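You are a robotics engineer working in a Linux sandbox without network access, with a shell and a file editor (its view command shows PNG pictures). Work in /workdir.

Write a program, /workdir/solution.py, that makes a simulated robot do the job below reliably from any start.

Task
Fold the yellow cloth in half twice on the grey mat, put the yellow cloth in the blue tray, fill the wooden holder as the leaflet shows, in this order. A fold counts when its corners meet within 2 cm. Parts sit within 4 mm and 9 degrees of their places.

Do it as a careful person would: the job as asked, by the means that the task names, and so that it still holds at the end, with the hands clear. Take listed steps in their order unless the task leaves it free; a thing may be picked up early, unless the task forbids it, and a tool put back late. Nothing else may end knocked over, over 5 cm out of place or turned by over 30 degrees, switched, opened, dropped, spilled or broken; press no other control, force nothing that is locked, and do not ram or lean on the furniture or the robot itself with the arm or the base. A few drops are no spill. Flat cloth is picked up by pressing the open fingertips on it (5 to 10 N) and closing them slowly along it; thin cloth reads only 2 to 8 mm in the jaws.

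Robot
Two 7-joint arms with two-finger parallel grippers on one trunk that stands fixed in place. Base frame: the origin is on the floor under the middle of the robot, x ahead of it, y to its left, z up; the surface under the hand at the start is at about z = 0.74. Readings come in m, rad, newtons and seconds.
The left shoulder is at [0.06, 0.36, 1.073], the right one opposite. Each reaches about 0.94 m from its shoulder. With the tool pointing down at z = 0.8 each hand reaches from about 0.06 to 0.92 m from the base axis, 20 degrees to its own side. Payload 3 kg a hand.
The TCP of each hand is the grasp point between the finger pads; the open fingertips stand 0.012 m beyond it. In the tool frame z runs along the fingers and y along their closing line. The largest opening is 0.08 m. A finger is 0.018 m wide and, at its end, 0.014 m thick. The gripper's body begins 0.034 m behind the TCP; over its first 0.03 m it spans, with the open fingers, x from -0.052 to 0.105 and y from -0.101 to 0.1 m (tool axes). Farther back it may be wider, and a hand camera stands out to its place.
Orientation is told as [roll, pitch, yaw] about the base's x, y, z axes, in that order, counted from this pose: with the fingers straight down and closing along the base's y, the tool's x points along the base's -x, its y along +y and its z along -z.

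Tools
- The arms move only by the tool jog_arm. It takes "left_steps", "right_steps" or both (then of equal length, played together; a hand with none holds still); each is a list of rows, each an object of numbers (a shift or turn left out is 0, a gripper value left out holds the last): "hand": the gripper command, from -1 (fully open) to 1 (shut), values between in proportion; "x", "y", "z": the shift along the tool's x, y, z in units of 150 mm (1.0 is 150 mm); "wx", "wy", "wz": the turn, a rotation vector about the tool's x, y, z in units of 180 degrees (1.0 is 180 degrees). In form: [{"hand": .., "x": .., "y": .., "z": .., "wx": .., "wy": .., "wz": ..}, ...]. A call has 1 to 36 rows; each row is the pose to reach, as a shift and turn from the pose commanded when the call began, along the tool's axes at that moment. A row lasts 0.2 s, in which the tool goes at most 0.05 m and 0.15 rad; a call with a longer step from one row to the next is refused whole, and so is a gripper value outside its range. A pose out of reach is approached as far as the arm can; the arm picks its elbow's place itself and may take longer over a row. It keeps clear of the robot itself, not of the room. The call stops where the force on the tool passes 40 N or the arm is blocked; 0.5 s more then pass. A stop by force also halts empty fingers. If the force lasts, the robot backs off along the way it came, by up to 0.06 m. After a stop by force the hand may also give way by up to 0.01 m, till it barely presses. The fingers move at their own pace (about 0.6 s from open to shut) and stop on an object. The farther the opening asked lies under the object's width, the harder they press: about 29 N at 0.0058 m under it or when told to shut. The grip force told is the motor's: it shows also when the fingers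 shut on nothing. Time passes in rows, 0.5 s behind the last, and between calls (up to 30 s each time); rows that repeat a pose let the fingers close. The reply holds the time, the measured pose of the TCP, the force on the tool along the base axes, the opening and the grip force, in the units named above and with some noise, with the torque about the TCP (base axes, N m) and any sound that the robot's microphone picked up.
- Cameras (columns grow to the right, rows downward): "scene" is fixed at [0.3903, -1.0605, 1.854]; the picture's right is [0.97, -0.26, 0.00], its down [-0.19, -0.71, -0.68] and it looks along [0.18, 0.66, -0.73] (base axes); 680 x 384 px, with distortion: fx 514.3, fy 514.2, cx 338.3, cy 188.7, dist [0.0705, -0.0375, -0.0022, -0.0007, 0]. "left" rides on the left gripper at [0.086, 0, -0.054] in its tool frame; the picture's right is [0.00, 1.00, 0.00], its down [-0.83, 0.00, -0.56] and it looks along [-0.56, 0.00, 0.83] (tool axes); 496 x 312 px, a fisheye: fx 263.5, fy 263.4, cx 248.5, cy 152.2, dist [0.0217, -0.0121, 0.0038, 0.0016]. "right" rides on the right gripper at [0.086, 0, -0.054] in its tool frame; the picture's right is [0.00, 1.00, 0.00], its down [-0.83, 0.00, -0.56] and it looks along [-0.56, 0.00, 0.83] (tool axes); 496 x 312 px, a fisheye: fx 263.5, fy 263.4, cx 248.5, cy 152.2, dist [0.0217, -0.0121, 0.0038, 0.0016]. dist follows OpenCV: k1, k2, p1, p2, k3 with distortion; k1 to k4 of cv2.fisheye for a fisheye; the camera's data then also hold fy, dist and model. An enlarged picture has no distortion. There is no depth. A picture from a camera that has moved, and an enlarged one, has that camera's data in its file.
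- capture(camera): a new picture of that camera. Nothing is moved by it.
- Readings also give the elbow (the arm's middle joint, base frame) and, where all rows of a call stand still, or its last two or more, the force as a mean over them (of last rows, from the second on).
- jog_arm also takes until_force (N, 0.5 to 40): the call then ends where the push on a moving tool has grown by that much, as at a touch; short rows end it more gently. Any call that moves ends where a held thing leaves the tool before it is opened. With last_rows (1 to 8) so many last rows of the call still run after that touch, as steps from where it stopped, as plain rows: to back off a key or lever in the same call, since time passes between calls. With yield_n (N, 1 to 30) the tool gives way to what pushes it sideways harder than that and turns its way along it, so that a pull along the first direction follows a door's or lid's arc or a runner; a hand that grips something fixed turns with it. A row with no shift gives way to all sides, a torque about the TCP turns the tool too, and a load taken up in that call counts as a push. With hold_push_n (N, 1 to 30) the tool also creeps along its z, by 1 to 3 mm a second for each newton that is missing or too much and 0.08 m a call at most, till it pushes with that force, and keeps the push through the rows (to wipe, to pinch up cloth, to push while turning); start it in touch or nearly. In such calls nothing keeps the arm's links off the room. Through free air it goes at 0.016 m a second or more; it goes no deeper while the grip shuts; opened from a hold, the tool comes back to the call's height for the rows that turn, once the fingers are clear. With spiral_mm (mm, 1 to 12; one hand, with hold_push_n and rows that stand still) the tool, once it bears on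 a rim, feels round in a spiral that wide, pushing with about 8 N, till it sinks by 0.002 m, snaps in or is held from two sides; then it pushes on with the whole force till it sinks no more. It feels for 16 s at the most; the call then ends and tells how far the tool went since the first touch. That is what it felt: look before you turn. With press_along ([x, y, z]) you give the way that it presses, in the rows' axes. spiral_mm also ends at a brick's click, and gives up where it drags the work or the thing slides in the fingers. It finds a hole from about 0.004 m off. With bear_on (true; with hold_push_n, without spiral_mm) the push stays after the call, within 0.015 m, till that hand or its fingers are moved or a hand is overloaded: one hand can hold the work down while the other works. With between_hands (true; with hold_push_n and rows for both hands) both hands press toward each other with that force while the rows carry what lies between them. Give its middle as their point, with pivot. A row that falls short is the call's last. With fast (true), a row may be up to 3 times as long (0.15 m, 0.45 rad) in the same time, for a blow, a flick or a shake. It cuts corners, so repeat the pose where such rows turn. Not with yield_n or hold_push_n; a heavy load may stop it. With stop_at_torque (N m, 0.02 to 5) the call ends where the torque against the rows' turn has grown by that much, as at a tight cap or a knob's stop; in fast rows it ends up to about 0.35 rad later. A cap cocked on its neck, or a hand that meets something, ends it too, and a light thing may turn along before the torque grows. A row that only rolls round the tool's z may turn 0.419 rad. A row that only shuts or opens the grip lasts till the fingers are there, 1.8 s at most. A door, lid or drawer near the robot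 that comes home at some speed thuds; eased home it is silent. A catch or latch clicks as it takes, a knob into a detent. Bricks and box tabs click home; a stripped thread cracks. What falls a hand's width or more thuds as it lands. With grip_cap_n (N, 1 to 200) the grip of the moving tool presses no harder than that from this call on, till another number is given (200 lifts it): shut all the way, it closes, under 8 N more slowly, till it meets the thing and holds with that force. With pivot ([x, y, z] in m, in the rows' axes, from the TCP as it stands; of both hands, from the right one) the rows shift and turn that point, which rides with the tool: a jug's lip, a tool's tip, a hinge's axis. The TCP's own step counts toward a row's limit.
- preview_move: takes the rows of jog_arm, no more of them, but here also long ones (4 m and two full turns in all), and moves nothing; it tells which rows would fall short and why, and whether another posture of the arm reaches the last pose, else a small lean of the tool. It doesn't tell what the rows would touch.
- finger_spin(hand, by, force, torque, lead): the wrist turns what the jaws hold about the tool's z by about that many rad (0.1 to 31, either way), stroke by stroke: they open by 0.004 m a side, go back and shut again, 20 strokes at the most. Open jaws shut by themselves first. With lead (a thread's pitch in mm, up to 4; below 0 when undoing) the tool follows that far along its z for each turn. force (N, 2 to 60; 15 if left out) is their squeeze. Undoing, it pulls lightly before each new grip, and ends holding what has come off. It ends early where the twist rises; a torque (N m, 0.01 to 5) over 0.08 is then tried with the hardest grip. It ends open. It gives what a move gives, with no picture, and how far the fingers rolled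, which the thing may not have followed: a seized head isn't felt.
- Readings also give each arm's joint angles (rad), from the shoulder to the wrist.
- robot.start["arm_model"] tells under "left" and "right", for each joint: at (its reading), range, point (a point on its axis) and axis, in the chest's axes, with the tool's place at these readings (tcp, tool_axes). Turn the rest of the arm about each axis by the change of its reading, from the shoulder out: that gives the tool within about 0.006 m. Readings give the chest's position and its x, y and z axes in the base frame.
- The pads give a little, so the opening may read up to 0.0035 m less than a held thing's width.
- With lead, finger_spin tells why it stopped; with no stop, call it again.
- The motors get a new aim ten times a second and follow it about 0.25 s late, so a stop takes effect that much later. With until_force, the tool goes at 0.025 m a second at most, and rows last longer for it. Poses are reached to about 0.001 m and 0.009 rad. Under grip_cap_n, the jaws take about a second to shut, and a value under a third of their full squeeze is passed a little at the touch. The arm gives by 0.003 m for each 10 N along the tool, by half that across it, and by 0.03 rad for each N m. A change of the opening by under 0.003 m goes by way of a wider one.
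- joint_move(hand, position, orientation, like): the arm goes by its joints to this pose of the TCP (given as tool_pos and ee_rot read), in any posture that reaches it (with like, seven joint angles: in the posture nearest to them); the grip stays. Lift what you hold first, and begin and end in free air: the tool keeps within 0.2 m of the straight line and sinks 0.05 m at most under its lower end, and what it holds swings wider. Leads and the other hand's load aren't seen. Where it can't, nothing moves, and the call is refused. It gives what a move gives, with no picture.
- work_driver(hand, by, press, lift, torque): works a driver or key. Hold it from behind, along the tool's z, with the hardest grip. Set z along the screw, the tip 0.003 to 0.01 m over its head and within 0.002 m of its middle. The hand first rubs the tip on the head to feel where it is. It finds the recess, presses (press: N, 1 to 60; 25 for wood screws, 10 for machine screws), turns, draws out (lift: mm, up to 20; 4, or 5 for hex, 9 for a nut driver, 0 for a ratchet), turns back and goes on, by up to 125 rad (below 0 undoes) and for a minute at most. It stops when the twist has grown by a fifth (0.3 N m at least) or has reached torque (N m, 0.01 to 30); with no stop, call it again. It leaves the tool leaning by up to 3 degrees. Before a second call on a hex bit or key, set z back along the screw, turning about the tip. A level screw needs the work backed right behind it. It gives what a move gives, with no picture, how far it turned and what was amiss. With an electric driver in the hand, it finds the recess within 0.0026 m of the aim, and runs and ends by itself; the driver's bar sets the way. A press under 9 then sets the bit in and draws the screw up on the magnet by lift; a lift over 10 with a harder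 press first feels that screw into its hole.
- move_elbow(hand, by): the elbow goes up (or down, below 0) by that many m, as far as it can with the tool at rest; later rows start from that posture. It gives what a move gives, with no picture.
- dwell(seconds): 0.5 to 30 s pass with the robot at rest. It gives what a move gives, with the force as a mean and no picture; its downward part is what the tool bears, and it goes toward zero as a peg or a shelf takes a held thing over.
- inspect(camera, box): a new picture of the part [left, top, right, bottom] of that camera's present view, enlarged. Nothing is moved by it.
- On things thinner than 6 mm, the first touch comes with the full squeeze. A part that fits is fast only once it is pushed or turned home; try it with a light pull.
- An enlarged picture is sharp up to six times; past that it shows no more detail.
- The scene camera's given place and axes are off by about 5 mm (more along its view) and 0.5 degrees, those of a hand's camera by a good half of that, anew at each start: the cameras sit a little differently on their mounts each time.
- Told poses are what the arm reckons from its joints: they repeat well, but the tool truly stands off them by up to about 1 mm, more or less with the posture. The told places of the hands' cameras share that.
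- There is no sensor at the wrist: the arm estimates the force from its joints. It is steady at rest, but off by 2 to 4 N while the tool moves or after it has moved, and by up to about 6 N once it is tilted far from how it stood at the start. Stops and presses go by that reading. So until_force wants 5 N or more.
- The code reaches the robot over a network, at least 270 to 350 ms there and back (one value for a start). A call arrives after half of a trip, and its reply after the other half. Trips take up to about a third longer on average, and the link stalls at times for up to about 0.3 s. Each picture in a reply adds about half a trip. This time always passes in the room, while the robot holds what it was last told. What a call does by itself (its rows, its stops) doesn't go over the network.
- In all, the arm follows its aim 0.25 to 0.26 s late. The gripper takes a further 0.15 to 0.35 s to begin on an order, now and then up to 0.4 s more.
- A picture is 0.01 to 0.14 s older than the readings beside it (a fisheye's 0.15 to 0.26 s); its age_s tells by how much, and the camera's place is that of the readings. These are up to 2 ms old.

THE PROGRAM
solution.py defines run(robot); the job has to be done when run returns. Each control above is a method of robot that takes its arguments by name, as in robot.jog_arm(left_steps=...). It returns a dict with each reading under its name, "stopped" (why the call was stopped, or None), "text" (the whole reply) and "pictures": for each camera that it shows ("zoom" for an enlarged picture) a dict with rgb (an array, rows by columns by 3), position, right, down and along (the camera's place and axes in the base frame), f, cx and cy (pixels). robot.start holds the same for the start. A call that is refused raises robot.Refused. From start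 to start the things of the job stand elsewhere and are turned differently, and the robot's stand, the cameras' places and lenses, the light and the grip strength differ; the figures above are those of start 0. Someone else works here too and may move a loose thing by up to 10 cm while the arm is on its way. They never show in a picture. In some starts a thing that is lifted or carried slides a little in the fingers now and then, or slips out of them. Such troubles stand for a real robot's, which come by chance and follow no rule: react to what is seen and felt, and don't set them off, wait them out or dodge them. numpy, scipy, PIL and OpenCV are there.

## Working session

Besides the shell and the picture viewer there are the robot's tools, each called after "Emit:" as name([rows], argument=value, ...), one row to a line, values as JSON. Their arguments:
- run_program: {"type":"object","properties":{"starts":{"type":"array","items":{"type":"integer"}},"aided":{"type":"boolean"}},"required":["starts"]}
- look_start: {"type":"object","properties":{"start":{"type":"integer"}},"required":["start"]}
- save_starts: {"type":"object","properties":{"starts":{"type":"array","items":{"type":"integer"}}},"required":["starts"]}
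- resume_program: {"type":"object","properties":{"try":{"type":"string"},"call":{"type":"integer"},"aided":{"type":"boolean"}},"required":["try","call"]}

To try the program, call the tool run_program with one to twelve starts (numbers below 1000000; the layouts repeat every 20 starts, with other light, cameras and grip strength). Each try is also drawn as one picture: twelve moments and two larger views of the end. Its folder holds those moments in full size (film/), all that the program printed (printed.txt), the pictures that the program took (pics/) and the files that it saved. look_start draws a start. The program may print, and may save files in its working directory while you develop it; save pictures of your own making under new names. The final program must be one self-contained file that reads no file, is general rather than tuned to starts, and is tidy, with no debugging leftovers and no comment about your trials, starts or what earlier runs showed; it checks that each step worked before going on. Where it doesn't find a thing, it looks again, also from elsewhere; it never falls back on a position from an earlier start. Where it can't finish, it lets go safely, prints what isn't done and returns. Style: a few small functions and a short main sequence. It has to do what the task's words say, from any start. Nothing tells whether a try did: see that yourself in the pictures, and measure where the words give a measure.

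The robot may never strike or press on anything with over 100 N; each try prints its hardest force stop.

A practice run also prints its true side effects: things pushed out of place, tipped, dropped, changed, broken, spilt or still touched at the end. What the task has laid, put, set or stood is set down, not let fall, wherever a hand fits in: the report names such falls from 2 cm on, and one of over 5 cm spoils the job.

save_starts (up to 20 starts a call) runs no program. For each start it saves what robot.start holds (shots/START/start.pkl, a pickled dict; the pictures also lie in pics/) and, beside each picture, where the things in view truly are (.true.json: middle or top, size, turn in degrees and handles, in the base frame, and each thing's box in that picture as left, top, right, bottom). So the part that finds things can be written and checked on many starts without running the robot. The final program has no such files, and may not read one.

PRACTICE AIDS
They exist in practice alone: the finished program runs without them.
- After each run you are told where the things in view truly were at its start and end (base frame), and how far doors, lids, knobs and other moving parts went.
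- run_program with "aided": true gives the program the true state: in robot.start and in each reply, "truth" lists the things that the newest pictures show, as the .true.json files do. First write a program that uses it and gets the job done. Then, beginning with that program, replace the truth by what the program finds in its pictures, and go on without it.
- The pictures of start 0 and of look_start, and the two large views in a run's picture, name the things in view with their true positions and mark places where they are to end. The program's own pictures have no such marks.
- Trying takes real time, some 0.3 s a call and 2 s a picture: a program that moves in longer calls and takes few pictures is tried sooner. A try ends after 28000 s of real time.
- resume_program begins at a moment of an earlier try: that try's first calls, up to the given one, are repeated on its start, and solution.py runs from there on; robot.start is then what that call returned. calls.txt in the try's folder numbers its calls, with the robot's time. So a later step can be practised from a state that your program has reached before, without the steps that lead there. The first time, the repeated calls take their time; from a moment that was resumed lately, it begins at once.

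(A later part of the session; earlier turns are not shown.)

View /workdir/v/a.png

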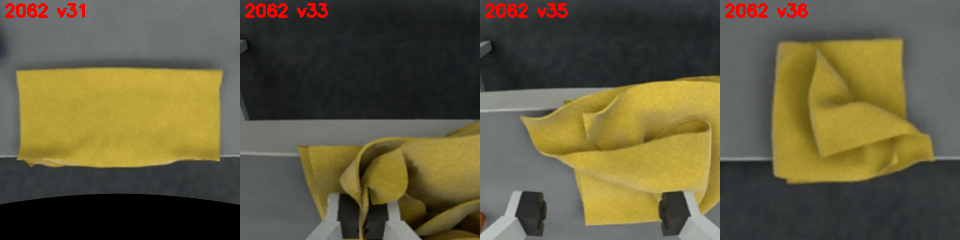

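```bash
cd /workdir && wc -l src/*.py && cat src/e_cloth.py && cat x1.py && cat build.sh
```

```text
  167 src/a_base.py
  141 src/b_view.py
  221 src/c_cell.py
  317 src/d_parts.py
   21 src/dbg.py
   32 src/e1.py
   18 src/e2.py
   58 src/e3.py
   11 src/e4.py
   68 src/e5.py
   22 src/e6.py
   13 src/e7.py
   27 src/e8.py
  321 src/e_cloth.py
   34 src/f_main.py
  119 src/xlib.py
 1590 total
# ---------------------------------------------------------------- the cloth

CLOTH = 0.292
TOUCH = MAT + TIPS
LAYER = 0.0012
BITE = 0.03


def cloth_outline(cell, views, level=MAT + 0.002):
    """Points about 2 mm apart round the largest yellow patch on a level, anticlockwise."""
    xs, ys = cell.front + np.arange(-0.06, 0.56, 0.0015), np.arange(-0.4, 0.75, 0.0015)
    points = grid(xs, ys, [level]).reshape(len(xs), len(ys), 3)
    total = weight = 0
    for view in views:
        view.cover(placed(cell.parts[0].bulk * 1.2, cell.parts[0].place))
        pixels = view.pixels(points)
        shown = view.read("clear", pixels) / norm(points - view.eye) ** 4
        total, weight = total + shown * view.read("yellow", pixels), weight + shown
    patches = cv2.findContours(np.uint8(total > weight / 2), cv2.RETR_EXTERNAL, cv2.CHAIN_APPROX_NONE)[0]
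    if not patches or max(map(cv2.contourArea, patches)) < 2000:
        raise Trouble("the cloth does not show")
    columns, rows = max(patches, key=cv2.contourArea)[:, 0].T
    return np.c_[xs[rows], ys[columns]]


def loose_corners(outline):
    """The two pointed ends of a crumpled cloth that lie nearest, left and right, each with the way into the cloth."""
    before, after = (unit(np.roll(outline, k, 0) - outline) for k in (14, -14))
    pointed = wrap(bearing(after) - bearing(-before))
    inward = unit(before + after + unit(outline.mean(0) - outline))
    picks = [np.argmax(outline @ way(180 - 68 * SIDE[hand]) + 0.0006 * np.minimum(pointed, 100)) for hand in HANDS]
    return [(outline[pick], inward[pick]) for pick in picks]


def square_up(outline):
    """A flat cloth's corners (near left, near right, far right, far left) and its ways ahead and to the left."""
    ahead, left = way(wrap(cv2.minAreaRect(np.float32(outline))[2], 0, 90) + vec(0, 90))
    diagonals = left - ahead, -left - ahead, ahead - left, ahead + left
    return outline[(outline @ np.transpose(diagonals)).argmax(0)], ahead, left


def is_neat(outline, depth, width):
    """Whether an outline is a rectangle of about these sides."""
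    _, ahead, left = square_up(outline)
    sides = vec(np.ptp(outline @ ahead), np.ptp(outline @ left))
    return abs(sides - (depth, width)).max() < 0.028 and cv2.contourArea(np.float32(outline)) > 0.82 * sides.prod()


def lies_open(cell):
    """Whether a whole edge of the cloth lies straight on the near side."""
    (near_left, near_right, _, _), ahead, _ = square_up(cell.cloth)
    hem = np.linspace(near_left, near_right, 20)
    return (abs(norm(near_left - near_right) - CLOTH) < 0.022 and cKDTree(cell.cloth).query(hem)[0].max() < 0.012
            and np.ptp(cell.cloth @ ahead) > 0.19)


def look_at_cloth(cell, level=MAT + 0.002):
    """Takes the cloth's outline from straight above, following it if it isn't where it was."""
    for _ in range(3):
        x, y = aim = (cell.cloth.min(0) + cell.cloth.max(0)) / 2
        goals = {"left": vec(x, y, 1.02, 0, -15, 0, 0.08), "right": vec(cell.front + 0.08, min(y - 0.33, -0.2), 1.02, 90, 0, 0, 0.08)}
        cell.move({hand: cell.route(hand, stretched(hand, goal), 1.0) for hand, goal in goals.items()})
        view = cell.look("left")
        notice_changes(cell, view)
        try:
            cell.cloth = cloth_outline(cell, [view], level)
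        except Trouble:
            cell.cloth = cloth_outline(cell, survey_views(cell))
        log(cell, "LOOK", np.round(cv2.minAreaRect(np.float32(cell.cloth))[1], 3), round(cv2.contourArea(np.float32(cell.cloth)), 4), cloth_truth(cell))  #dbg
        if norm((cell.cloth.min(0) + cell.cloth.max(0)) / 2 - aim) < 0.05:
            return


def clear_lane(cell):
    """Picks a strip of the mat between tray and holder to work on, and stands aside the parts that crowd it."""
    lanes = np.arange(-0.15, 0.141, 0.005)
    boxes = cell.obstacles(cell.leaflet, *cell.parts)
    room = abs(boxes[(boxes[:, 0] < cell.front + 0.28) & (boxes[:, 2] > MAT), 1] - lanes[:, None]).min(1, initial=0.17)
    cell.lane = lanes[np.argmax(room + 0.1 * lanes)]
    limit = min(cell.lane - 0.25, cell.cloth[:, 1].min() - 0.1)
    for _ in range(10):
        crowd = [part for part in cell.parts if part.place[1] + part.radius > limit]
        if not crowd:
            return
        part = max(crowd, key=lambda part: part.place[1])
        park(cell, "left")
        locate(cell, part, False)
        make_room(cell, part, limit - 0.01)
    raise Trouble("there is no room to fold the cloth")


def check_grip(cell, *hands):
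    if any(cell.width(hand) < 0.0008 for hand in hands):
        raise Trouble("the cloth is not in the fingers")


def jaw_yaw(hand, inward):
    """The yaw at which the jaws close along a way."""
    return wrap(bearing(inward) - 90, -75 * SIDE[hand], 180)


def hover(cell, hand, edge, inward):
    """A picture from close above a place where the cloth is to be pinched."""
    cell.go(hand, vec(edge + inward * 0.012, TOUCH + 0.07, jaw_yaw(hand, inward), 0, 0, 0.08))
    return cell.look(hand)


def first_yellow(view, edge, inward, span=(0.022, 0.006)):
    """Where the cloth begins, going inward, within a span (along, across) of where it is thought to."""
    spots = edge + grid(*(np.arange(-s, s, 0.001) for s in span)) @ way(bearing(inward) + vec(0, 90))
    yellow = [view.at("yellow", np.c_[spots + inward * a, np.full(len(spots), MAT + 0.002)]) for a in (0, 0.003, 0.006)]
    spots = spots[np.min(yellow, 0) > 0.45]
    if len(spots) < 50 or (spots[0] - edge) @ inward < 0.002 - span[0]:
        raise Trouble("the cloth is not where it was")
    return spots[:8].mean(0)


def pinch(cell, hand, edge, inward, bite):
    """Presses the open fingertips on either side of the cloth's edge and shuts the outer one on the inner."""
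    half = bite / 2 + 0.003
    pose = vec(edge + inward * (bite - half), TOUCH, jaw_yaw(hand, inward), inward * 1.7, 2 * half)
    cell.must_move({hand: [moved(pose, up=0.05)] * 3 + [moved(pose, up=0.014)]}, 0.025)
    cell.move({hand: [moved(pose, up=-0.01)]}, 0.003, until_force=6)
    shut = moved(pose, inward * half, z=cell.pose(hand)[2], opening=0)
    log(cell, "touch", shut[2], cell.now[hand + "_ft_force"], cell.now[hand + "_joint angles"])  #dbg
    cell.move({hand: [shut] * 3}, 0.0025, hold_push_n=7)
    if cell.now["stopped"]:
        raise Trouble("the pinch was stopped")
    cell.move({hand: [shut + vec(0, 0, 0.02, 0, 8 * way(shut[3]), 0)]}, 0.01)
    log(cell, "PINCH", hand, cell.width(hand), cloth_truth(cell))  #dbg
    check_grip(cell, hand)


def pinch_beside(cell, hand, corner, inward, along, inset):
    """Pinches the edge that runs along a way from a corner, a little way from that corner."""
    view = hover(cell, hand, corner + along * inset, inward)
    edge, side = first_yellow(view, corner + along * inset, inward), first_yellow(view, corner + inward * 0.035, along)
    log(cell, "edge off", (edge - corner) @ inward, (side - corner) @ along)  #dbg
    pinch(cell, hand, inward * (edge @ inward) + along * (side @ along + inset), inward, BITE)


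def abreast(hand, spot, z):
    """The pose of a hand that holds the cloth beside the other one, its wrist a little outward."""
    return stretched(hand, vec(spot, z, -90 * SIDE[hand], 0, -4 * SIDE[hand], 0))


def hold_out(cell, span, x, z, step=0.025, **options):
    """Brings both hands, a span apart across the lane, to a distance from the table's edge and a height."""
    cell.move({hand: [abreast(hand, (cell.front + x, cell.lane + SIDE[hand] * span / 2), z)] for hand in HANDS}, step, **options)
    check_grip(cell, *HANDS)


def draw_onto_mat(cell, span, margin):
    """Draws the hanging cloth over the table's edge till its hem lies on the mat. Gives the hem's corners."""
    z = 0.91
    hold_out(cell, span, -0.025, cell.pose("left")[2])
    hold_out(cell, span, -0.01, z + 0.04)
    for _ in range(6):
        hold_out(cell, span, 0.19, z)
        cell.cloth = cloth_outline(cell, [cell.look(hand) for hand in HANDS])
        short = cell.front + margin - cell.cloth[:, 0].min()
        log(cell, "drawn", short, cloth_truth(cell))  #dbg
        if short < 0:
            break
        z += 0.005 + 0.4 * short
    hem = np.array([cell.cloth[np.argmax(cell.cloth @ (-1, SIDE[hand]))] for hand in HANDS])
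    return hem


def release(cell, outward, opening, *hands):
    """Opens the jaws by the outer finger alone and lifts them off the cloth."""
    poses = {hand: moved(cell.pose(hand), outward * opening / 2, 0.003, opening=opening) for hand in hands}
    cell.move({hand: [pose] * 3 + [moved(pose, up=0.035)] for hand, pose in poses.items()}, 0.006)
    log(cell, "released", cloth_truth(cell))  #dbg
    cell.look("left")  #dbg


def spread(cell):
    """Lifts the cloth by its two near ends, pulls them apart and draws it onto the mat."""
    (left_end, left_way), (right_end, right_way) = loose_corners(cell.cloth)
    left_end = first_yellow(hover(cell, "left", left_end, left_way), left_end, left_way, (0.03, 0.03))
    pinch(cell, "left", left_end, left_way, 0.038)
    for _ in range(3):
        apart = unit(left_end - right_end)
        aside = right_end + apart * max(0.19, norm(left_end - right_end) - 0.03)
        cell.move({"left": [vec(aside, TOUCH + 0.022, bearing(apart) - 180, -15 * apart, 0)]}, 0.015)
        aim = right_end
        right_end = first_yellow(hover(cell, "right", aim, right_way), aim, right_way, (0.07, 0.09))
        if (right_end - aim) @ apart < 0.02:
            break
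    pinch(cell, "right", right_end, right_way, 0.038)
    hold_out(cell, 0.19, 0.12, 1.1)
    hold_out(cell, 0.28, 0.12, 1.1, 0.004, until_force=5)
    span = cell.pose("left")[1] - cell.pose("right")[1] - 0.008
    log(cell, "span", span, cloth_truth(cell))  #dbg
    hem = draw_onto_mat(cell, span, 0.015)
    hold_out(cell, span, min(hem[:, 0].mean() + 0.27, cell.front + 0.305, 0.85) - cell.front, TOUCH + 0.02)
    release(cell, vec(0, 0), 0.04, *HANDS)
    cell.cloth, cell.folds = np.vstack([hem, hem + (CLOTH, 0)]), 0


def lay_edge(cell, edges, inward, layers, arc):
    """Brings the held edge through an arc (distance, height) down on the one below and lets go."""
    arc = arc + [(0.12, 0.1), (BITE + 0.035, 0.06), (BITE + 0.005, 0.024), (BITE - 0.002, 0.006 + layers * LAYER)]
    yaws = {hand: wrap(bearing(inward) - 90, cell.pose(hand)[3], 180) for hand in edges}
    cell.move({hand: [vec(edge + inward * a, TOUCH + h, yaws[hand], 3 * way(yaws[hand]), 0) for a, h in arc]
               for hand, edge in edges.items()}, 0.015)
    check_grip(cell, *edges)
    log(cell, "laid", cloth_truth(cell)); cell.look("left")  #dbg
    release(cell, -inward, 0.04, *edges)


def smooth(cell, edges, inward, layers):
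    """Holds the layers down with one finger while the other wipes the pinched hem out flat."""
    poses = {}
    for hand, edge in edges.items():
        yaw = wrap(bearing(inward) - 90, cell.pose(hand)[3], 180)
        poses[hand] = vec(edge + inward * (BITE + 0.02), TOUCH + layers * LAYER, yaw, -inward * VAR["iron"] + 2 * way(yaw), 0)
    cell.move({hand: [moved(pose, up=0.04)] * 4 + [moved(pose, up=0.012)] for hand, pose in poses.items()}, 0.02)
    cell.move({hand: [moved(pose, up=-0.006)] for hand, pose in poses.items()}, 0.002, until_force=5)
    log(cell, "pinned", [cell.pose(hand)[2] for hand in poses], [cell.now[hand + "_ft_force"][2] for hand in poses])  #dbg
    ends = {hand: moved(pose, -inward * 0.03, z=cell.pose(hand)[2] + 0.03 * np.radians(VAR["iron"]), opening=0.06) for hand, pose in poses.items()}
    cell.move({hand: [end] * 3 for hand, end in ends.items()}, 0.003)
    cell.move({hand: [moved(end, up=0.05)] for hand, end in ends.items()}, 0.02)
    log(cell, "smoothed", cloth_truth(cell)); cell.look("left")  #dbg


def true_corner(outline, corner, inward, along):
    """Where the two sides of a corner would meet if its tip lay flat; they run inward and along from it."""
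    offsets = (outline - corner) @ np.transpose([inward, along])
    sides = [offsets[(abs(offsets[:, 1 - k] - 0.032) < 0.012) & (abs(offsets[:, k]) < 0.019), k] for k in (0, 1)]
    if min(map(len, sides)) < 4:
        raise Trouble("a corner of the cloth does not lie flat")
    return corner + inward * np.median(sides[0]) + along * np.median(sides[1])


def fold_once(cell):
    """Takes the near edge in both hands, draws the cloth onto the mat anew and lays that edge on the hem."""
    corners, ahead, left = square_up(cell.cloth)
    for hand, corner in zip(HANDS, corners):
        pinch_beside(cell, hand, corner, ahead, -left * SIDE[hand], 0.022)
    span = CLOTH - 0.044
    hold_out(cell, span, 0.15, 1.08)
    hem = draw_onto_mat(cell, span, 0.028)
    log(cell, "hem", hem.ravel())  #dbg
    if abs(norm(hem[0] - hem[1]) - CLOTH) > 0.025:
        raise Trouble("the hem does not lie straight")
    left = unit(hem[0] - hem[1])
    ahead = way(bearing(left) - 90)
    hem = np.array([true_corner(cell.cloth, corner, ahead, -left * SIDE[hand]) for hand, corner in zip(HANDS, hem)])
    log(cell, "hem", hem.ravel())  #dbg
    cell.cloth, cell.folds = np.vstack([hem, hem + ahead * CLOTH / 2]), 1
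    edges = {hand: hem.mean(0) + unit(hem[0] - hem[1]) * SIDE[hand] * span / 2 for hand in HANDS}
    lay_edge(cell, edges, ahead, 2, [(0.16, 0.12)])
    smooth(cell, edges, ahead, 2)


def fold_again(cell):
    """Takes both layers by the near left corner and lays them on the near right corner."""
    corners, ahead, left = square_up(cell.cloth)
    length, goal = norm(corners[0] - corners[1]), true_corner(cell.cloth, corners[1], ahead, left)
    log(cell, "corners", corners[:2].ravel(), goal)  #dbg
    pinch_beside(cell, "left", corners[0], -left, ahead, VAR["inset"])
    cell.folds, cell.cloth = 2, cell.cloth[(cell.cloth - goal) @ left < length / 2]
    lay_edge(cell, {"left": goal + ahead * VAR["inset"] + left * 0.003}, left, 4, [(length - 0.05, 0.05), (length - 0.09, 0.09), (length / 2, 0.12)])
    smooth(cell, {"left": goal + ahead * 0.02}, left, 4)


def push_out(cell):
    """Pushes the packet by its far fold till it lies square to the table's edge and juts out over it."""
    _, ahead, left = square_up(cell.cloth)
    middle = vec(cv2.minAreaRect(np.float32(cell.cloth))[0]) + left * 0.012
    offsets = (cell.cloth - middle) @ np.transpose([ahead, left])
    back = middle + ahead * offsets[abs(offsets[:, 1]) < 0.05, 0].max()
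    if back[0] < cell.front + CLOTH / 2 - 0.014:
        return False
    pose = vec(back + ahead * 0.022, TOUCH + 0.0015, bearing(ahead), 0, 0, 0.06)
    end = vec(cell.front + CLOTH / 2 - 0.017, pose[1:3], 0, 0, 0, 0.06)
    cell.go("left", moved(pose, up=0.02))
    cell.move({"left": [pose, end, end]}, 0.006)
    cell.move({"left": [moved(end, (0.01, 0)), moved(end, (0.01, 0), 0.05)]}, 0.02)
    log(cell, "pushed", back[0] - cell.front, cloth_truth(cell))  #dbg
    cell.cloth = cell.cloth + end[:2] - pose[:2]
    return True


def clamp(cell, y):
    """Takes the packet where it juts out: one finger rises under it and the other shuts on that."""
    def jaws(x, z, opening):
        pose = vec(cell.front + x, y, MAT + z, -90, 50, 0, opening)
        pose[:3] += tool_axes(pose) @ (0, opening / 2, -TIPS)
        return pose

    cell.must_move({"left": [jaws(-0.01, 0.2, 0.08), jaws(-0.04, 0.04, 0.08), jaws(-0.04, -0.018, 0.08)]})
    cell.must_move({"left": [jaws(-0.025, -0.028, 0.08), jaws(-0.004, -0.028, 0.08), jaws(-0.004, -0.002, 0.08)]}, 0.008)
    cell.look("left")  #dbg
    cell.move({"left": [jaws(-0.004, -0.002, 0)] * 4}, 0.004)
    log(cell, "CLAMP", cell.width("left"), cloth_truth(cell))  #dbg
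    check_grip(cell, "left")


def stow(cell):
    """Takes all four layers at the near edge and lays the packet in the tray, its fold first."""
    if push_out(cell):
        return
    near = cell.cloth[cell.cloth[:, 0] < cell.front + 0.03, 1]
    y = (near.min() + near.max()) / 2 - VAR["off"]
    clamp(cell, y)
    lift = (0.03, 0.09), (0.09, 0.135), (0.09, 0.19)
    cell.must_move({"left": [vec(cell.front + a, y, TOUCH + h, -90, 30, 0, 0) for a, h in lift]}, 0.015)
    log(cell, "lifted", cloth_truth(cell))  #dbg
    yaw = wrap(cell.tray.place[3], 0, 90)
    inward = way(yaw)
    arc = (0.07, 0.19, 36), (0.07, 0.135, 36), (0.025, 0.11, 30), (-0.03, 0.06, 25), (-0.052, 0.012, 18)
    cell.must_move({"left": [stretched("left", vec(cell.tray.place[:2] + inward * a, TOUCH + h, yaw - 90, inward * lean, 0))
                             for a, h, lean in arc]}, 0.015)
    log(cell, "laid", cloth_truth(cell))  #dbg
    cell.look("left")  #dbg
    check_grip(cell, "left")
    release(cell, -inward / 2, 0.03, "left")
    cell.cloth = cell.tray.place[None, :2]

def run(robot):
    rng = np.random.default_rng(int(robot.start["left_tool_pos"][0] * 1e4))
    VAR.update(inset=float(rng.choice([.035, .05])), iron=float(rng.choice([2, 4])), off=float(rng.choice([0, .03])))
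    cell = Cell(robot); log(cell, "VAR", VAR)
    try:
        survey(cell)
        look_at_cloth(cell)
        clear_lane(cell)
        for k in range(7):
            look_at_cloth(cell)
            if cell.folds == 2:
                if norm(cell.cloth.mean(0) - cell.tray.place[:2]) < .06: break
                stow(cell)
            elif cell.folds == 1: fold_again(cell)
            elif lies_open(cell): fold_once(cell)
            else: spread(cell)
    except (Trouble, robot.Refused) as t:
        print("Not done:", t); log(cell, "TROUBLE", t); cell.look("left"); cell.look("right")
#!/bin/bash
# build.sh [final | extra-file]  : joins src/[a-f]_*.py into solution.py
cd /workdir
if [ "$1" = final ]; then cat src/[a-f]_*.py | grep -v '#dbg$' > solution.py
else cat src/[a-f]_*.py src/dbg.py $1 > solution.py; fi
python3 -c "import ast;ast.parse(open('solution.py').read())"
```

```bash
cd /workdir && cat src/a_base.py src/c_cell.py src/f_main.py src/dbg.py
```

```text
"""Folds the yellow cloth twice, lays it in the blue tray and fills the wooden holder.

Lengths are in metres and angles in degrees, in the base frame.
A hand pose is (x, y, z, yaw, lean_x, lean_y, opening); the lean is the way the fingers point.
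A thing's place is (x, y, z, yaw, tip, spin): its middle, and turns about its z, y and z.
"""
import cv2
import numpy as np
from scipy.spatial import cKDTree
from scipy.spatial.transform import Rotation

MAT = 0.74
TIPS = 0.012
HANDS = ("left", "right")
SIDE = {"left": 1, "right": -1}
FINGERS_DOWN = np.diag([-1.0, 1.0, -1.0])


class Trouble(Exception):
    """A step did not work."""


# ---------------------------------------------------------------- geometry

def vec(*parts):
    return np.hstack(parts).astype(float)


def norm(v):
    return np.linalg.norm(v, axis=-1)


def unit(v):
    return v / (norm(v)[..., None] + 1e-12)


def way(angle):
    return np.stack([np.cos(np.radians(angle)), np.sin(np.radians(angle))], -1)


def bearing(v):
    return np.degrees(np.arctan2(v[..., 1], v[..., 0]))


def wrap(angle, near=0.0, period=360.0):
    return near + (angle - near + period / 2) % period - period / 2


def grid(*axes):
    return np.stack(np.meshgrid(*axes, indexing="ij"), -1).reshape(-1, len(axes)).astype(float)


def leaning(lean):
    return Rotation.from_rotvec(np.radians([lean[1], -lean[0], 0])).as_matrix()


def tool_axes(pose):
    return leaning(pose[4:6]) @ Rotation.from_euler("z", pose[3], degrees=True).as_matrix() @ FINGERS_DOWN


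def hand_pose(hand, position, axes, opening):
    """The pose of a tool with these axes; its yaw is counted within the wrist's range."""
    lean = unit(axes[:2, 2]) * np.degrees(np.arccos(np.clip(-axes[2, 2], -1, 1)))
    yaw = bearing((leaning(lean).T @ axes @ FINGERS_DOWN)[:2, 0])
    return vec(position, wrap(yaw, easy_yaw(hand, position)), lean, opening)


def shoulder(hand):
    return vec(0.06, 0.36 * SIDE[hand], 1.073)


def easy_yaw(hand, position):
    """The yaw in the middle of the wrist's range."""
    return bearing(position[:2] - shoulder(hand)[:2]) - 45 * SIDE[hand]


def arm_length(hand, pose):
    """How far the wrist is from the shoulder."""
    along = tool_axes(pose)[:, 2]
    flange = pose[:3] - 0.207 * along - shoulder(hand)
    return norm(flange - 0.088 * unit(flange - along * (flange @ along)))


def within_reach(hand, pose):
    return 0.27 < arm_length(hand, pose) < 0.706 and abs(pose[3] - easy_yaw(hand, pose)) < 140


def moved(pose, by=(0, 0), up=0.0, z=None, opening=None):
    """A copy of a pose, shifted, set to a height or given another opening."""
    pose = np.array(pose, float)
    pose[:2] += by
    pose[2] = pose[2] + up if z is None else z
    if opening is not None:
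        pose[6] = opening
    return pose


def placed(points, places):
    """A thing's own points in the base frame, for one place or for many."""
    places = np.asarray(places, float)
    axes = Rotation.from_euler("ZYZ", places[..., 3:6], degrees=True).as_matrix()
    return places[..., None, :3] + points @ np.swapaxes(axes, -1, -2)


def turned(*profile):
    """Points on the rims of a round solid, from its (height, radius) pairs."""
    return np.array([vec(r * way(a), z) for z, r in profile for a in range(0, 360, 20)])


def block(x, y, z):
    return grid([-x / 2, x / 2], [-y / 2, y / 2], [0, z])


# ---------------------------------------------------------------- the things of the job

class Thing:
    """A rigid thing: the convex solids it shows, by colour, points that fill it, and where it was last seen."""

    def __init__(self, name, height, radius, solids, bulk=None, **facts):
        if bulk is None:
            rims = np.vstack([points for _, points in solids] + [turned((height, 0.002))])
            bulk = np.vstack([rims[rims[:, 2] > 0][::2] * (1, 1, k) for k in np.linspace(0, 1, 7)])
        self.name, self.height, self.radius = name, height, radius
        self.solids = [(tone, points - (0, 0, height / 2)) for tone, points in solids]
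        self.bulk = bulk - (0, 0, height / 2)
        self.place = self.label = self.period = None
        self.seated = False
        self.__dict__.update(facts)


def make_parts():
    """The parts in the leaflet's order. A pocket is (x, y, radius or half sides), a label (colour, low, high)."""
    return [
        Thing("oil bottle", 0.094, 0.0135,
              [("yellow", turned((0, 0.0135), (0.059, 0.0135), (0.067, 0.008))),
               ("red", turned((0.067, 0.008), (0.076, 0.008)))],
              pocket=(0.024, -0.066, 0.015), grip=0.073, grip_width=0.018, label=("yellow", 0.025, 0.047)),
        Thing("cleaner bottle", 0.1, 0.0185,
              [("blue", turned((0, 0.0185), (0.072, 0.0185), (0.083, 0.0105))),
               ("white", turned((0.083, 0.0105), (0.1, 0.0105)))],
              pocket=(0.022, -0.012, 0.02), grip=0.091, grip_width=0.023, label=("blue", 0.028, 0.058)),
        Thing("finger cot jar", 0.058, 0.025,
              [("white", turned((0, 0.024), (0.058, 0.025))), ("white", turned((0.058, 0.0248)))],
              pocket=(0.0, 0.052, 0.0255), grip=0.05, grip_width=0.05, label=("green", 0.031, 0.042)),
        Thing("deburring stone", 0.075, 0.0135,
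              [("orange", block(0.0115, 0.0245, 0.075))],
              pocket=(-0.0305, -0.012, 0.007, 0.0135), grip=0.063, grip_width=0.025, period=180),
        Thing("dusting brush", 0.094, 0.0115,
              [("black", turned((0, 0.0085), (0.053, 0.0085))),
               ("brown", turned((0.066, 0.008), (0.086, 0.0115), (0.094, 0.008)))],
              pocket=(-0.026, -0.066, 0.01), grip=0.064, grip_width=0.02),
    ]


def make_box(name, tone, x, y, period):
    top = grid(np.linspace(-x / 2, x / 2, 13), np.linspace(-y / 2, y / 2, 13), [0.014, 0.028])
    return Thing(name, 0.028, np.hypot(x, y) / 2, [(tone, block(x, y, 0.028))], top, period=period)


def make_leaflet():
    def sheet(across, upward):
        return np.array([(0.084 * (k - 1), y, 0.265 * k) for y, k in grid(across, upward)])

    return Thing("leaflet", 0.265, 0.23, [("white", sheet([-0.21, 0.21], [0, 1]))],
                 sheet(np.linspace(-0.25, 0.25, 26), np.linspace(0, 1, 14)), period=360)


# ---------------------------------------------------------------- the robot and its surroundings

class Cell:
    """The robot, its last readings and what is known of the things before it."""

    def __init__(self, robot):
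        self.robot, self.now = robot, robot.dwell(seconds=0.5)
        self.opening = {hand: self.now[hand + "_width"] for hand in HANDS}
        self.mounts = {hand: self.measure_mount(hand) for hand in HANDS}
        self.parts = make_parts()
        self.holder = make_box("wooden holder", "wood", 0.11, 0.19, 360)
        self.tray = make_box("blue tray", "blue", 0.213, 0.213, 90)
        self.leaflet = make_leaflet()
        self.things = self.parts + [self.holder, self.tray, self.leaflet]
        self.front = self.right_end = self.lane = None
        self.cloth, self.folds = np.zeros((0, 2)), 0

    def pose(self, hand):
        axes = Rotation.from_euler("xyz", self.now[hand + "_ee_rot"]).as_matrix() @ FINGERS_DOWN
        return hand_pose(hand, np.array(self.now[hand + "_tool_pos"]), axes, self.opening[hand])

    def width(self, hand):
        return self.now[hand + "_width"]

    def measure_mount(self, hand):
        picture, pose = self.robot.capture(camera=hand)["pictures"][hand], self.pose(hand)
        tool = tool_axes(pose)
        told = (picture["position"] - pose[:3]) @ tool, np.array([picture[k] for k in ("right", "down", "along")]) @ tool
        return [*told, np.zeros(3)]

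    def look(self, hand):
        view = View(self.robot.capture(camera=hand)["pictures"][hand], self.width(hand), self.mounts[hand])
        keep(self, hand, view)  #dbg
        return view

    def move(self, paths, step=0.04, **options):
        """Takes one hand or both through their poses. Tells whether they got to the last one."""
        tracks = rows_along({hand: [self.pose(hand), *path] for hand, path in paths.items()}, step)
        goal = {hand: track[-1] for hand, track in tracks.items()}
        while len(next(iter(tracks.values()))):
            count = min(int(np.argmax(np.append(abs(track[:36, 3] - track[0, 3]) > 150, True))) for track in tracks.values())
            self.now = self.robot.jog_arm(**{hand + "_steps": self.rows(hand, track[:count])
                                             for hand, track in tracks.items()}, **options)
            tracks = {hand: track[count:] for hand, track in tracks.items()}
            if self.now["stopped"]:
                if "as was asked" not in self.now["stopped"]: log(self, "STOP", self.now["stopped"])  #dbg
                return False
        if not options and 0.004 < max(norm(self.pose(hand)[:3] - pose[:3]) for hand, pose in goal.items()) < 0.04:
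            self.now = self.robot.dwell(seconds=0.5)
        if not options and any(norm(self.pose(h)[:3] - p[:3]) > 0.008 for h, p in goal.items()): log(self, "SHORT", [np.round(p - self.pose(h), 3)[:6].tolist() for h, p in goal.items()], [l for l in self.now["text"].split("\n") if "row" in l or "short" in l], goal)  #dbg
        return all(norm(self.pose(hand)[:3] - pose[:3]) < 0.008 and norm(self.pose(hand)[3:6] - pose[3:6]) < 4
                   for hand, pose in goal.items())

    def rows(self, hand, track):
        start, rows = self.pose(hand), []
        axes = tool_axes(start)
        for pose in track:
            turn = Rotation.from_matrix(axes.T @ tool_axes(pose)).as_rotvec() / np.pi
            rows.append(dict(zip(("x", "y", "z", "wx", "wy", "wz"), vec((pose - start)[:3] @ axes / 0.15, turn).tolist())))
            if abs(pose[6] - self.opening[hand]) > 1e-4:
                rows[-1]["hand"] = float(np.clip(1 - pose[6] / 0.04, -1, 1))
                self.opening[hand] = pose[6]
        return rows

    def must_move(self, paths, step=0.04):
        if not self.move(paths, step):
            raise Trouble("a hand did not get to where it was sent")

    def obstacles(self, *but):
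        return np.vstack([placed(thing.bulk, thing.place) for thing in self.things
                          if thing.place is not None and thing not in but] + [np.zeros((1, 3))])

    def route(self, hand, goal, height, load=None):
        """Up, across and down to a pose, at the first height from the given one on at which the way is free."""
        start, points = self.pose(hand), self.obstacles(load and load[0])
        if load:
            points = np.vstack([points, np.c_[self.cloth, np.full(len(self.cloth), MAT + 0.05)]])
        for z in np.append(np.arange(max(height, goal[2]), 1.08, 0.02), max(1.08, goal[2])):
            ends = [stretched(hand, moved(start, z=max(z, start[2]))), moved(goal, z=z)]
            if all(clearance(pose, points, load and load[1]) > 0.01 for pose in np.linspace(*ends, 16)[1:]):
                break
        return ends + [goal]

    def go(self, hand, goal, height=MAT + 0.14, load=None):
        self.must_move({hand: self.route(hand, goal, height, load)})


def rows_along(paths, step):
    """Cuts paths of equal length into rows that the arms can do, all hands in time with each other."""
    tracks = {hand: [] for hand in paths}
    for leg in range(1, len(next(iter(paths.values())))):
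        changes = [path[leg] - path[leg - 1] for path in paths.values()]
        count = max(max(norm(c[:3]) / step, norm(c[3:6]) / 7, abs(c[6]) / max(2 * step, 0.005)) for c in changes)
        for hand, path in paths.items():
            tracks[hand].extend(np.linspace(path[leg - 1], path[leg], int(np.ceil(count - 0.01).clip(1)) + 1)[1:])
    return {hand: np.array(track) for hand, track in tracks.items()}


def clearance(pose, points, load=None):
    """The least distance from the gripper, and from what it carries (points in tool axes), to the given points."""
    half = pose[6] / 2
    boxes = [((-0.010, half, -0.010), (0.010, half + 0.015, TIPS)), ((-0.012, half, -0.034), (0.012, half + 0.027, -0.010)),
             ((-0.034, 0, -0.2), (0.034, 0.101, -0.034)), ((-0.052, 0, -0.2), (0.105, 0.05, -0.034))]
    if load is not None:
        boxes.append((load.min(0), load.max(0)))
    local = (points[norm(points[:, :2] - pose[:2]) < 0.25] - pose[:3]) @ tool_axes(pose)
    local[:, 1] = abs(local[:, 1])
    return min(norm(local - local.clip(low, high)).min(initial=0.1) for low, high in boxes)


def lowest_point(pose):
    """The height of the lowest corner of the gripper's body."""
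    return pose[2] + (grid([-0.052, 0.105], [-0.1, 0.1], [-0.034]) @ tool_axes(pose)[2]).min()


def stretched(hand, pose):
    """The pose, with as much lean away from the shoulder as the arm needs to get there."""
    outward = unit(pose[:2] - shoulder(hand)[:2])
    trials = [pose + vec(0, 0, 0, 0, outward * lean, 0) for lean in range(0, 23, 2)]
    return next((trial for trial in trials if arm_length(hand, trial) < 0.706), trials[-1])


def rest_pose(hand):
    return vec(0.42, 0.48 * SIDE[hand], 1.05, 0, 0, 0, 0.08)


def park(cell, *hands):
    cell.must_move({hand: cell.route(hand, rest_pose(hand), 1.05) for hand in hands})


def high_views(cell, x, left_y, right_y):
    """A picture of the mat by each hand, from high up."""
    goals = {"left": vec(x, left_y, 1.1, 0, -15, 0, 0.08), "right": vec(x, right_y, 1.1, 0, -15, 0, 0.08)}
    cell.must_move({hand: cell.route(hand, stretched(hand, goal), 1.1) for hand, goal in goals.items()})
    return [cell.look(hand) for hand in HANDS]


def survey_views(cell, shift=0.0):
    x = min(cell.front + 0.18, 0.67) + shift / 2
    return high_views(cell, x, 0.4 + shift, -0.1 + shift) + high_views(cell, x, 0.12 + shift, -0.42 + shift)


def mat_edge(views, axis, span, other):
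    """Where along x (axis 0) or y (axis 1) the picture steps from dark up to the grey of the mat."""
    marks = np.arange(*span, 0.002)
    points = grid(marks, np.linspace(*other, 60), [MAT])[:, [axis, 1 - axis, 2]].reshape(len(marks), 60, 3)
    total = weight = 0
    for view in views:
        light, clear = view.at("light", points), view.at("clear", points)
        shown = clear[4:] * clear[:-4]
        total += (shown * np.tanh(3 * (light[4:] - light[:-4])) * view.at("grey", points[4:])).sum(1)
        weight += shown.sum(1)
    steps = total / (weight + 10)
    return marks[np.flatnonzero(steps > 0.7 * steps.max()).max() + 1]


def find(cell, thing, views, middle=None, span=(0.13, 0.13), least=0.28):
    """Looks for a thing around its last place, standing or lying, and notes where it is."""
    middle = thing.place[:2] if middle is None else middle
    place, mark = search(views, thing, middle, span)
    if mark < 0.4 and thing in cell.parts:
        lying, lying_mark = search(views, thing, middle, span, True)
        if lying_mark - 0.08 > mark:
            place, mark = lying, lying_mark - 0.08
    seen(cell, thing, place, mark)  #dbg
    if mark >= least:
        thing.place = place
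    return mark >= least


def survey(cell):
    """Measures the cameras' offsets, the mat's edges and where everything stands."""
    views = high_views(cell, 0.52, 0.3, -0.1)
    for hand, view in zip(HANDS, views):
        cell.mounts[hand][2] = mount_offset(view)
        view.eye += view.tool @ cell.mounts[hand][2]
    cell.front = mat_edge(views, 0, (0.3, 0.72), (-0.3, 0.55))
    views = survey_views(cell)
    cell.right_end = mat_edge(views, 1, (-0.8, -0.3), (cell.front + 0.02, cell.front + 0.25))
    log(cell, "edges", cell.front, cell.right_end, [cell.mounts[hand][2] for hand in HANDS])  #dbg
    find_all(cell, cell.things, views)
    cell.cloth = cloth_outline(cell, views)


def find_all(cell, things, views=None):
    """Searches the whole mat for these things, and again from elsewhere for those that don't show."""
    regions = {cell.tray: ((0.27, 0.35), (0.3, 0.35)), cell.leaflet: ((0.5, -0.25), (0.16, 0.3))}
    for shift in (0.0, 0.07, -0.07):
        views = views if views and not shift else survey_views(cell, shift)
        missing = []
        for thing in things:
            middle, span = regions.get(thing, ((0.22, -0.2), (0.22, 0.45)))
            if not find(cell, thing, views, vec(middle) + (cell.front, 0), span):
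                missing.append(thing)
        if not missing:
            return
        things = missing
    raise Trouble(f"the {things[0].name} is nowhere to be seen")


def notice_changes(cell, view, *but):
    """Follows loose things that should show in a picture at their places and don't."""
    for thing in cell.parts + [cell.holder, cell.tray]:
        if thing not in but and not thing.seated and view.at("clear", placed(thing.bulk, thing.place)).mean() > 0.7:
            if likeness([view], thing, thing.place[None], 0.006)[0] < 0.25:
                find(cell, thing, [view], least=0.45)


def look_at(cell, hand, spot, yaw, z=MAT + 0.145):
    """A picture of a spot from close above, from about the side that the yaw gives."""
    points = cell.obstacles()
    trials = [(abs(turn) + 400 * back + 600 * up, wrap(yaw + turn, easy_yaw(hand, spot)), back, up)
              for turn in range(-180, 180, 20) for back in (0, 0.04, 0.08, 0.14) for up in (0, 0.05, 0.15)]
    for _, yaw, back, up in sorted(trials):
        pose = stretched(hand, vec(spot - 0.01 * way(yaw) - back * unit(spot - shoulder(hand)[:2]), z + up, yaw, 0, 0, 0.08))
        if within_reach(hand, pose) and clearance(pose, points) > 0.02:
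            cell.go(hand, pose)
            return cell.look(hand)
    raise Trouble("there is no place to look from")


# ---------------------------------------------------------------- the job

def free_hands(cell):
    """Sets down whatever is held, opens the hands and lifts them clear."""
    for hand in HANDS:
        if cell.opening[hand] < 0.005:
            if cell.width(hand) > 0.0008 and cell.pose(hand)[0] > cell.front:
                cell.move({hand: [moved(cell.pose(hand), z=MAT + 0.03)]}, 0.01, until_force=6)
            cell.move({hand: [moved(cell.pose(hand), opening=cell.width(hand) + 0.02)] * 3})
        cell.move({hand: [moved(cell.pose(hand), z=max(cell.pose(hand)[2], MAT + 0.16))]}, 0.03)


def persist(cell, tries, failure, step, *args):
    """Repeats a step till it reports success."""
    for _ in range(tries):
        try:
            if step(cell, *args):
                return
        except (Trouble, cell.robot.Refused) as trouble:
            print("Trying again:", trouble)
            log(cell, "TROUBLE", trouble)  #dbg
            free_hands(cell)
    raise Trouble(failure)


def run(robot):
    cell = Cell(robot)
    try:
        survey(cell)
        fill_holder(cell)
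    except (Trouble, robot.Refused) as trouble:
        print("Not done:", trouble)
        free_hands(cell)
    park(cell, *HANDS)
import pickle, time
np.set_printoptions(precision=4, suppress=True, linewidth=250)
_T = {}; _N = [0]
def truth(cell, name):
    for t in cell.now.get("truth", []): _T[t["name"]] = t
    return {k: v for k, v in _T.get(name, {}).items() if k not in ("name", "box", "size")}
def log(cell, *a):
    with open("log.txt", "a") as f: print(f"[{cell.now['t']:.0f} v{_N[0]-1}]", *a, file=f)
def seen(cell, thing, place, mark):
    t = truth(cell, thing.name)
    log(cell, "seen", thing.name, place[:5], round(float(mark), 2), "err", np.round((place[:2] - t["centre"][:2]) * 1e3, 1) if t else "")
def keep(cell, hand, view):
    with open("views.pkl", "ab") as f: pickle.dump((view.lens, view.opening, cell.mounts[hand], cell.now["t"], cell.now.get("truth")), f)
    _N[0] += 1
VAR = {}
def cloth_truth(cell):
    t = truth(cell, "yellow cloth")
    if "own_corners" not in t: return ""
    c = np.array(t["own_corners"]); o = np.round((c - (0, 0, MAT)) * 1e3).astype(int)
    d = np.sort([norm(c[i] - c[j]) * 1e3 for i in range(4) for j in range(i)]).round()
    return f"| {' '.join('%d,%d,%d' % tuple(p) for p in o)} top {(t['top_z'] - MAT) * 1e3:.0f} open {t['lies_open']} d {d[0]:.0f} {d[1]:.0f} {d[5]:.0f}"
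```

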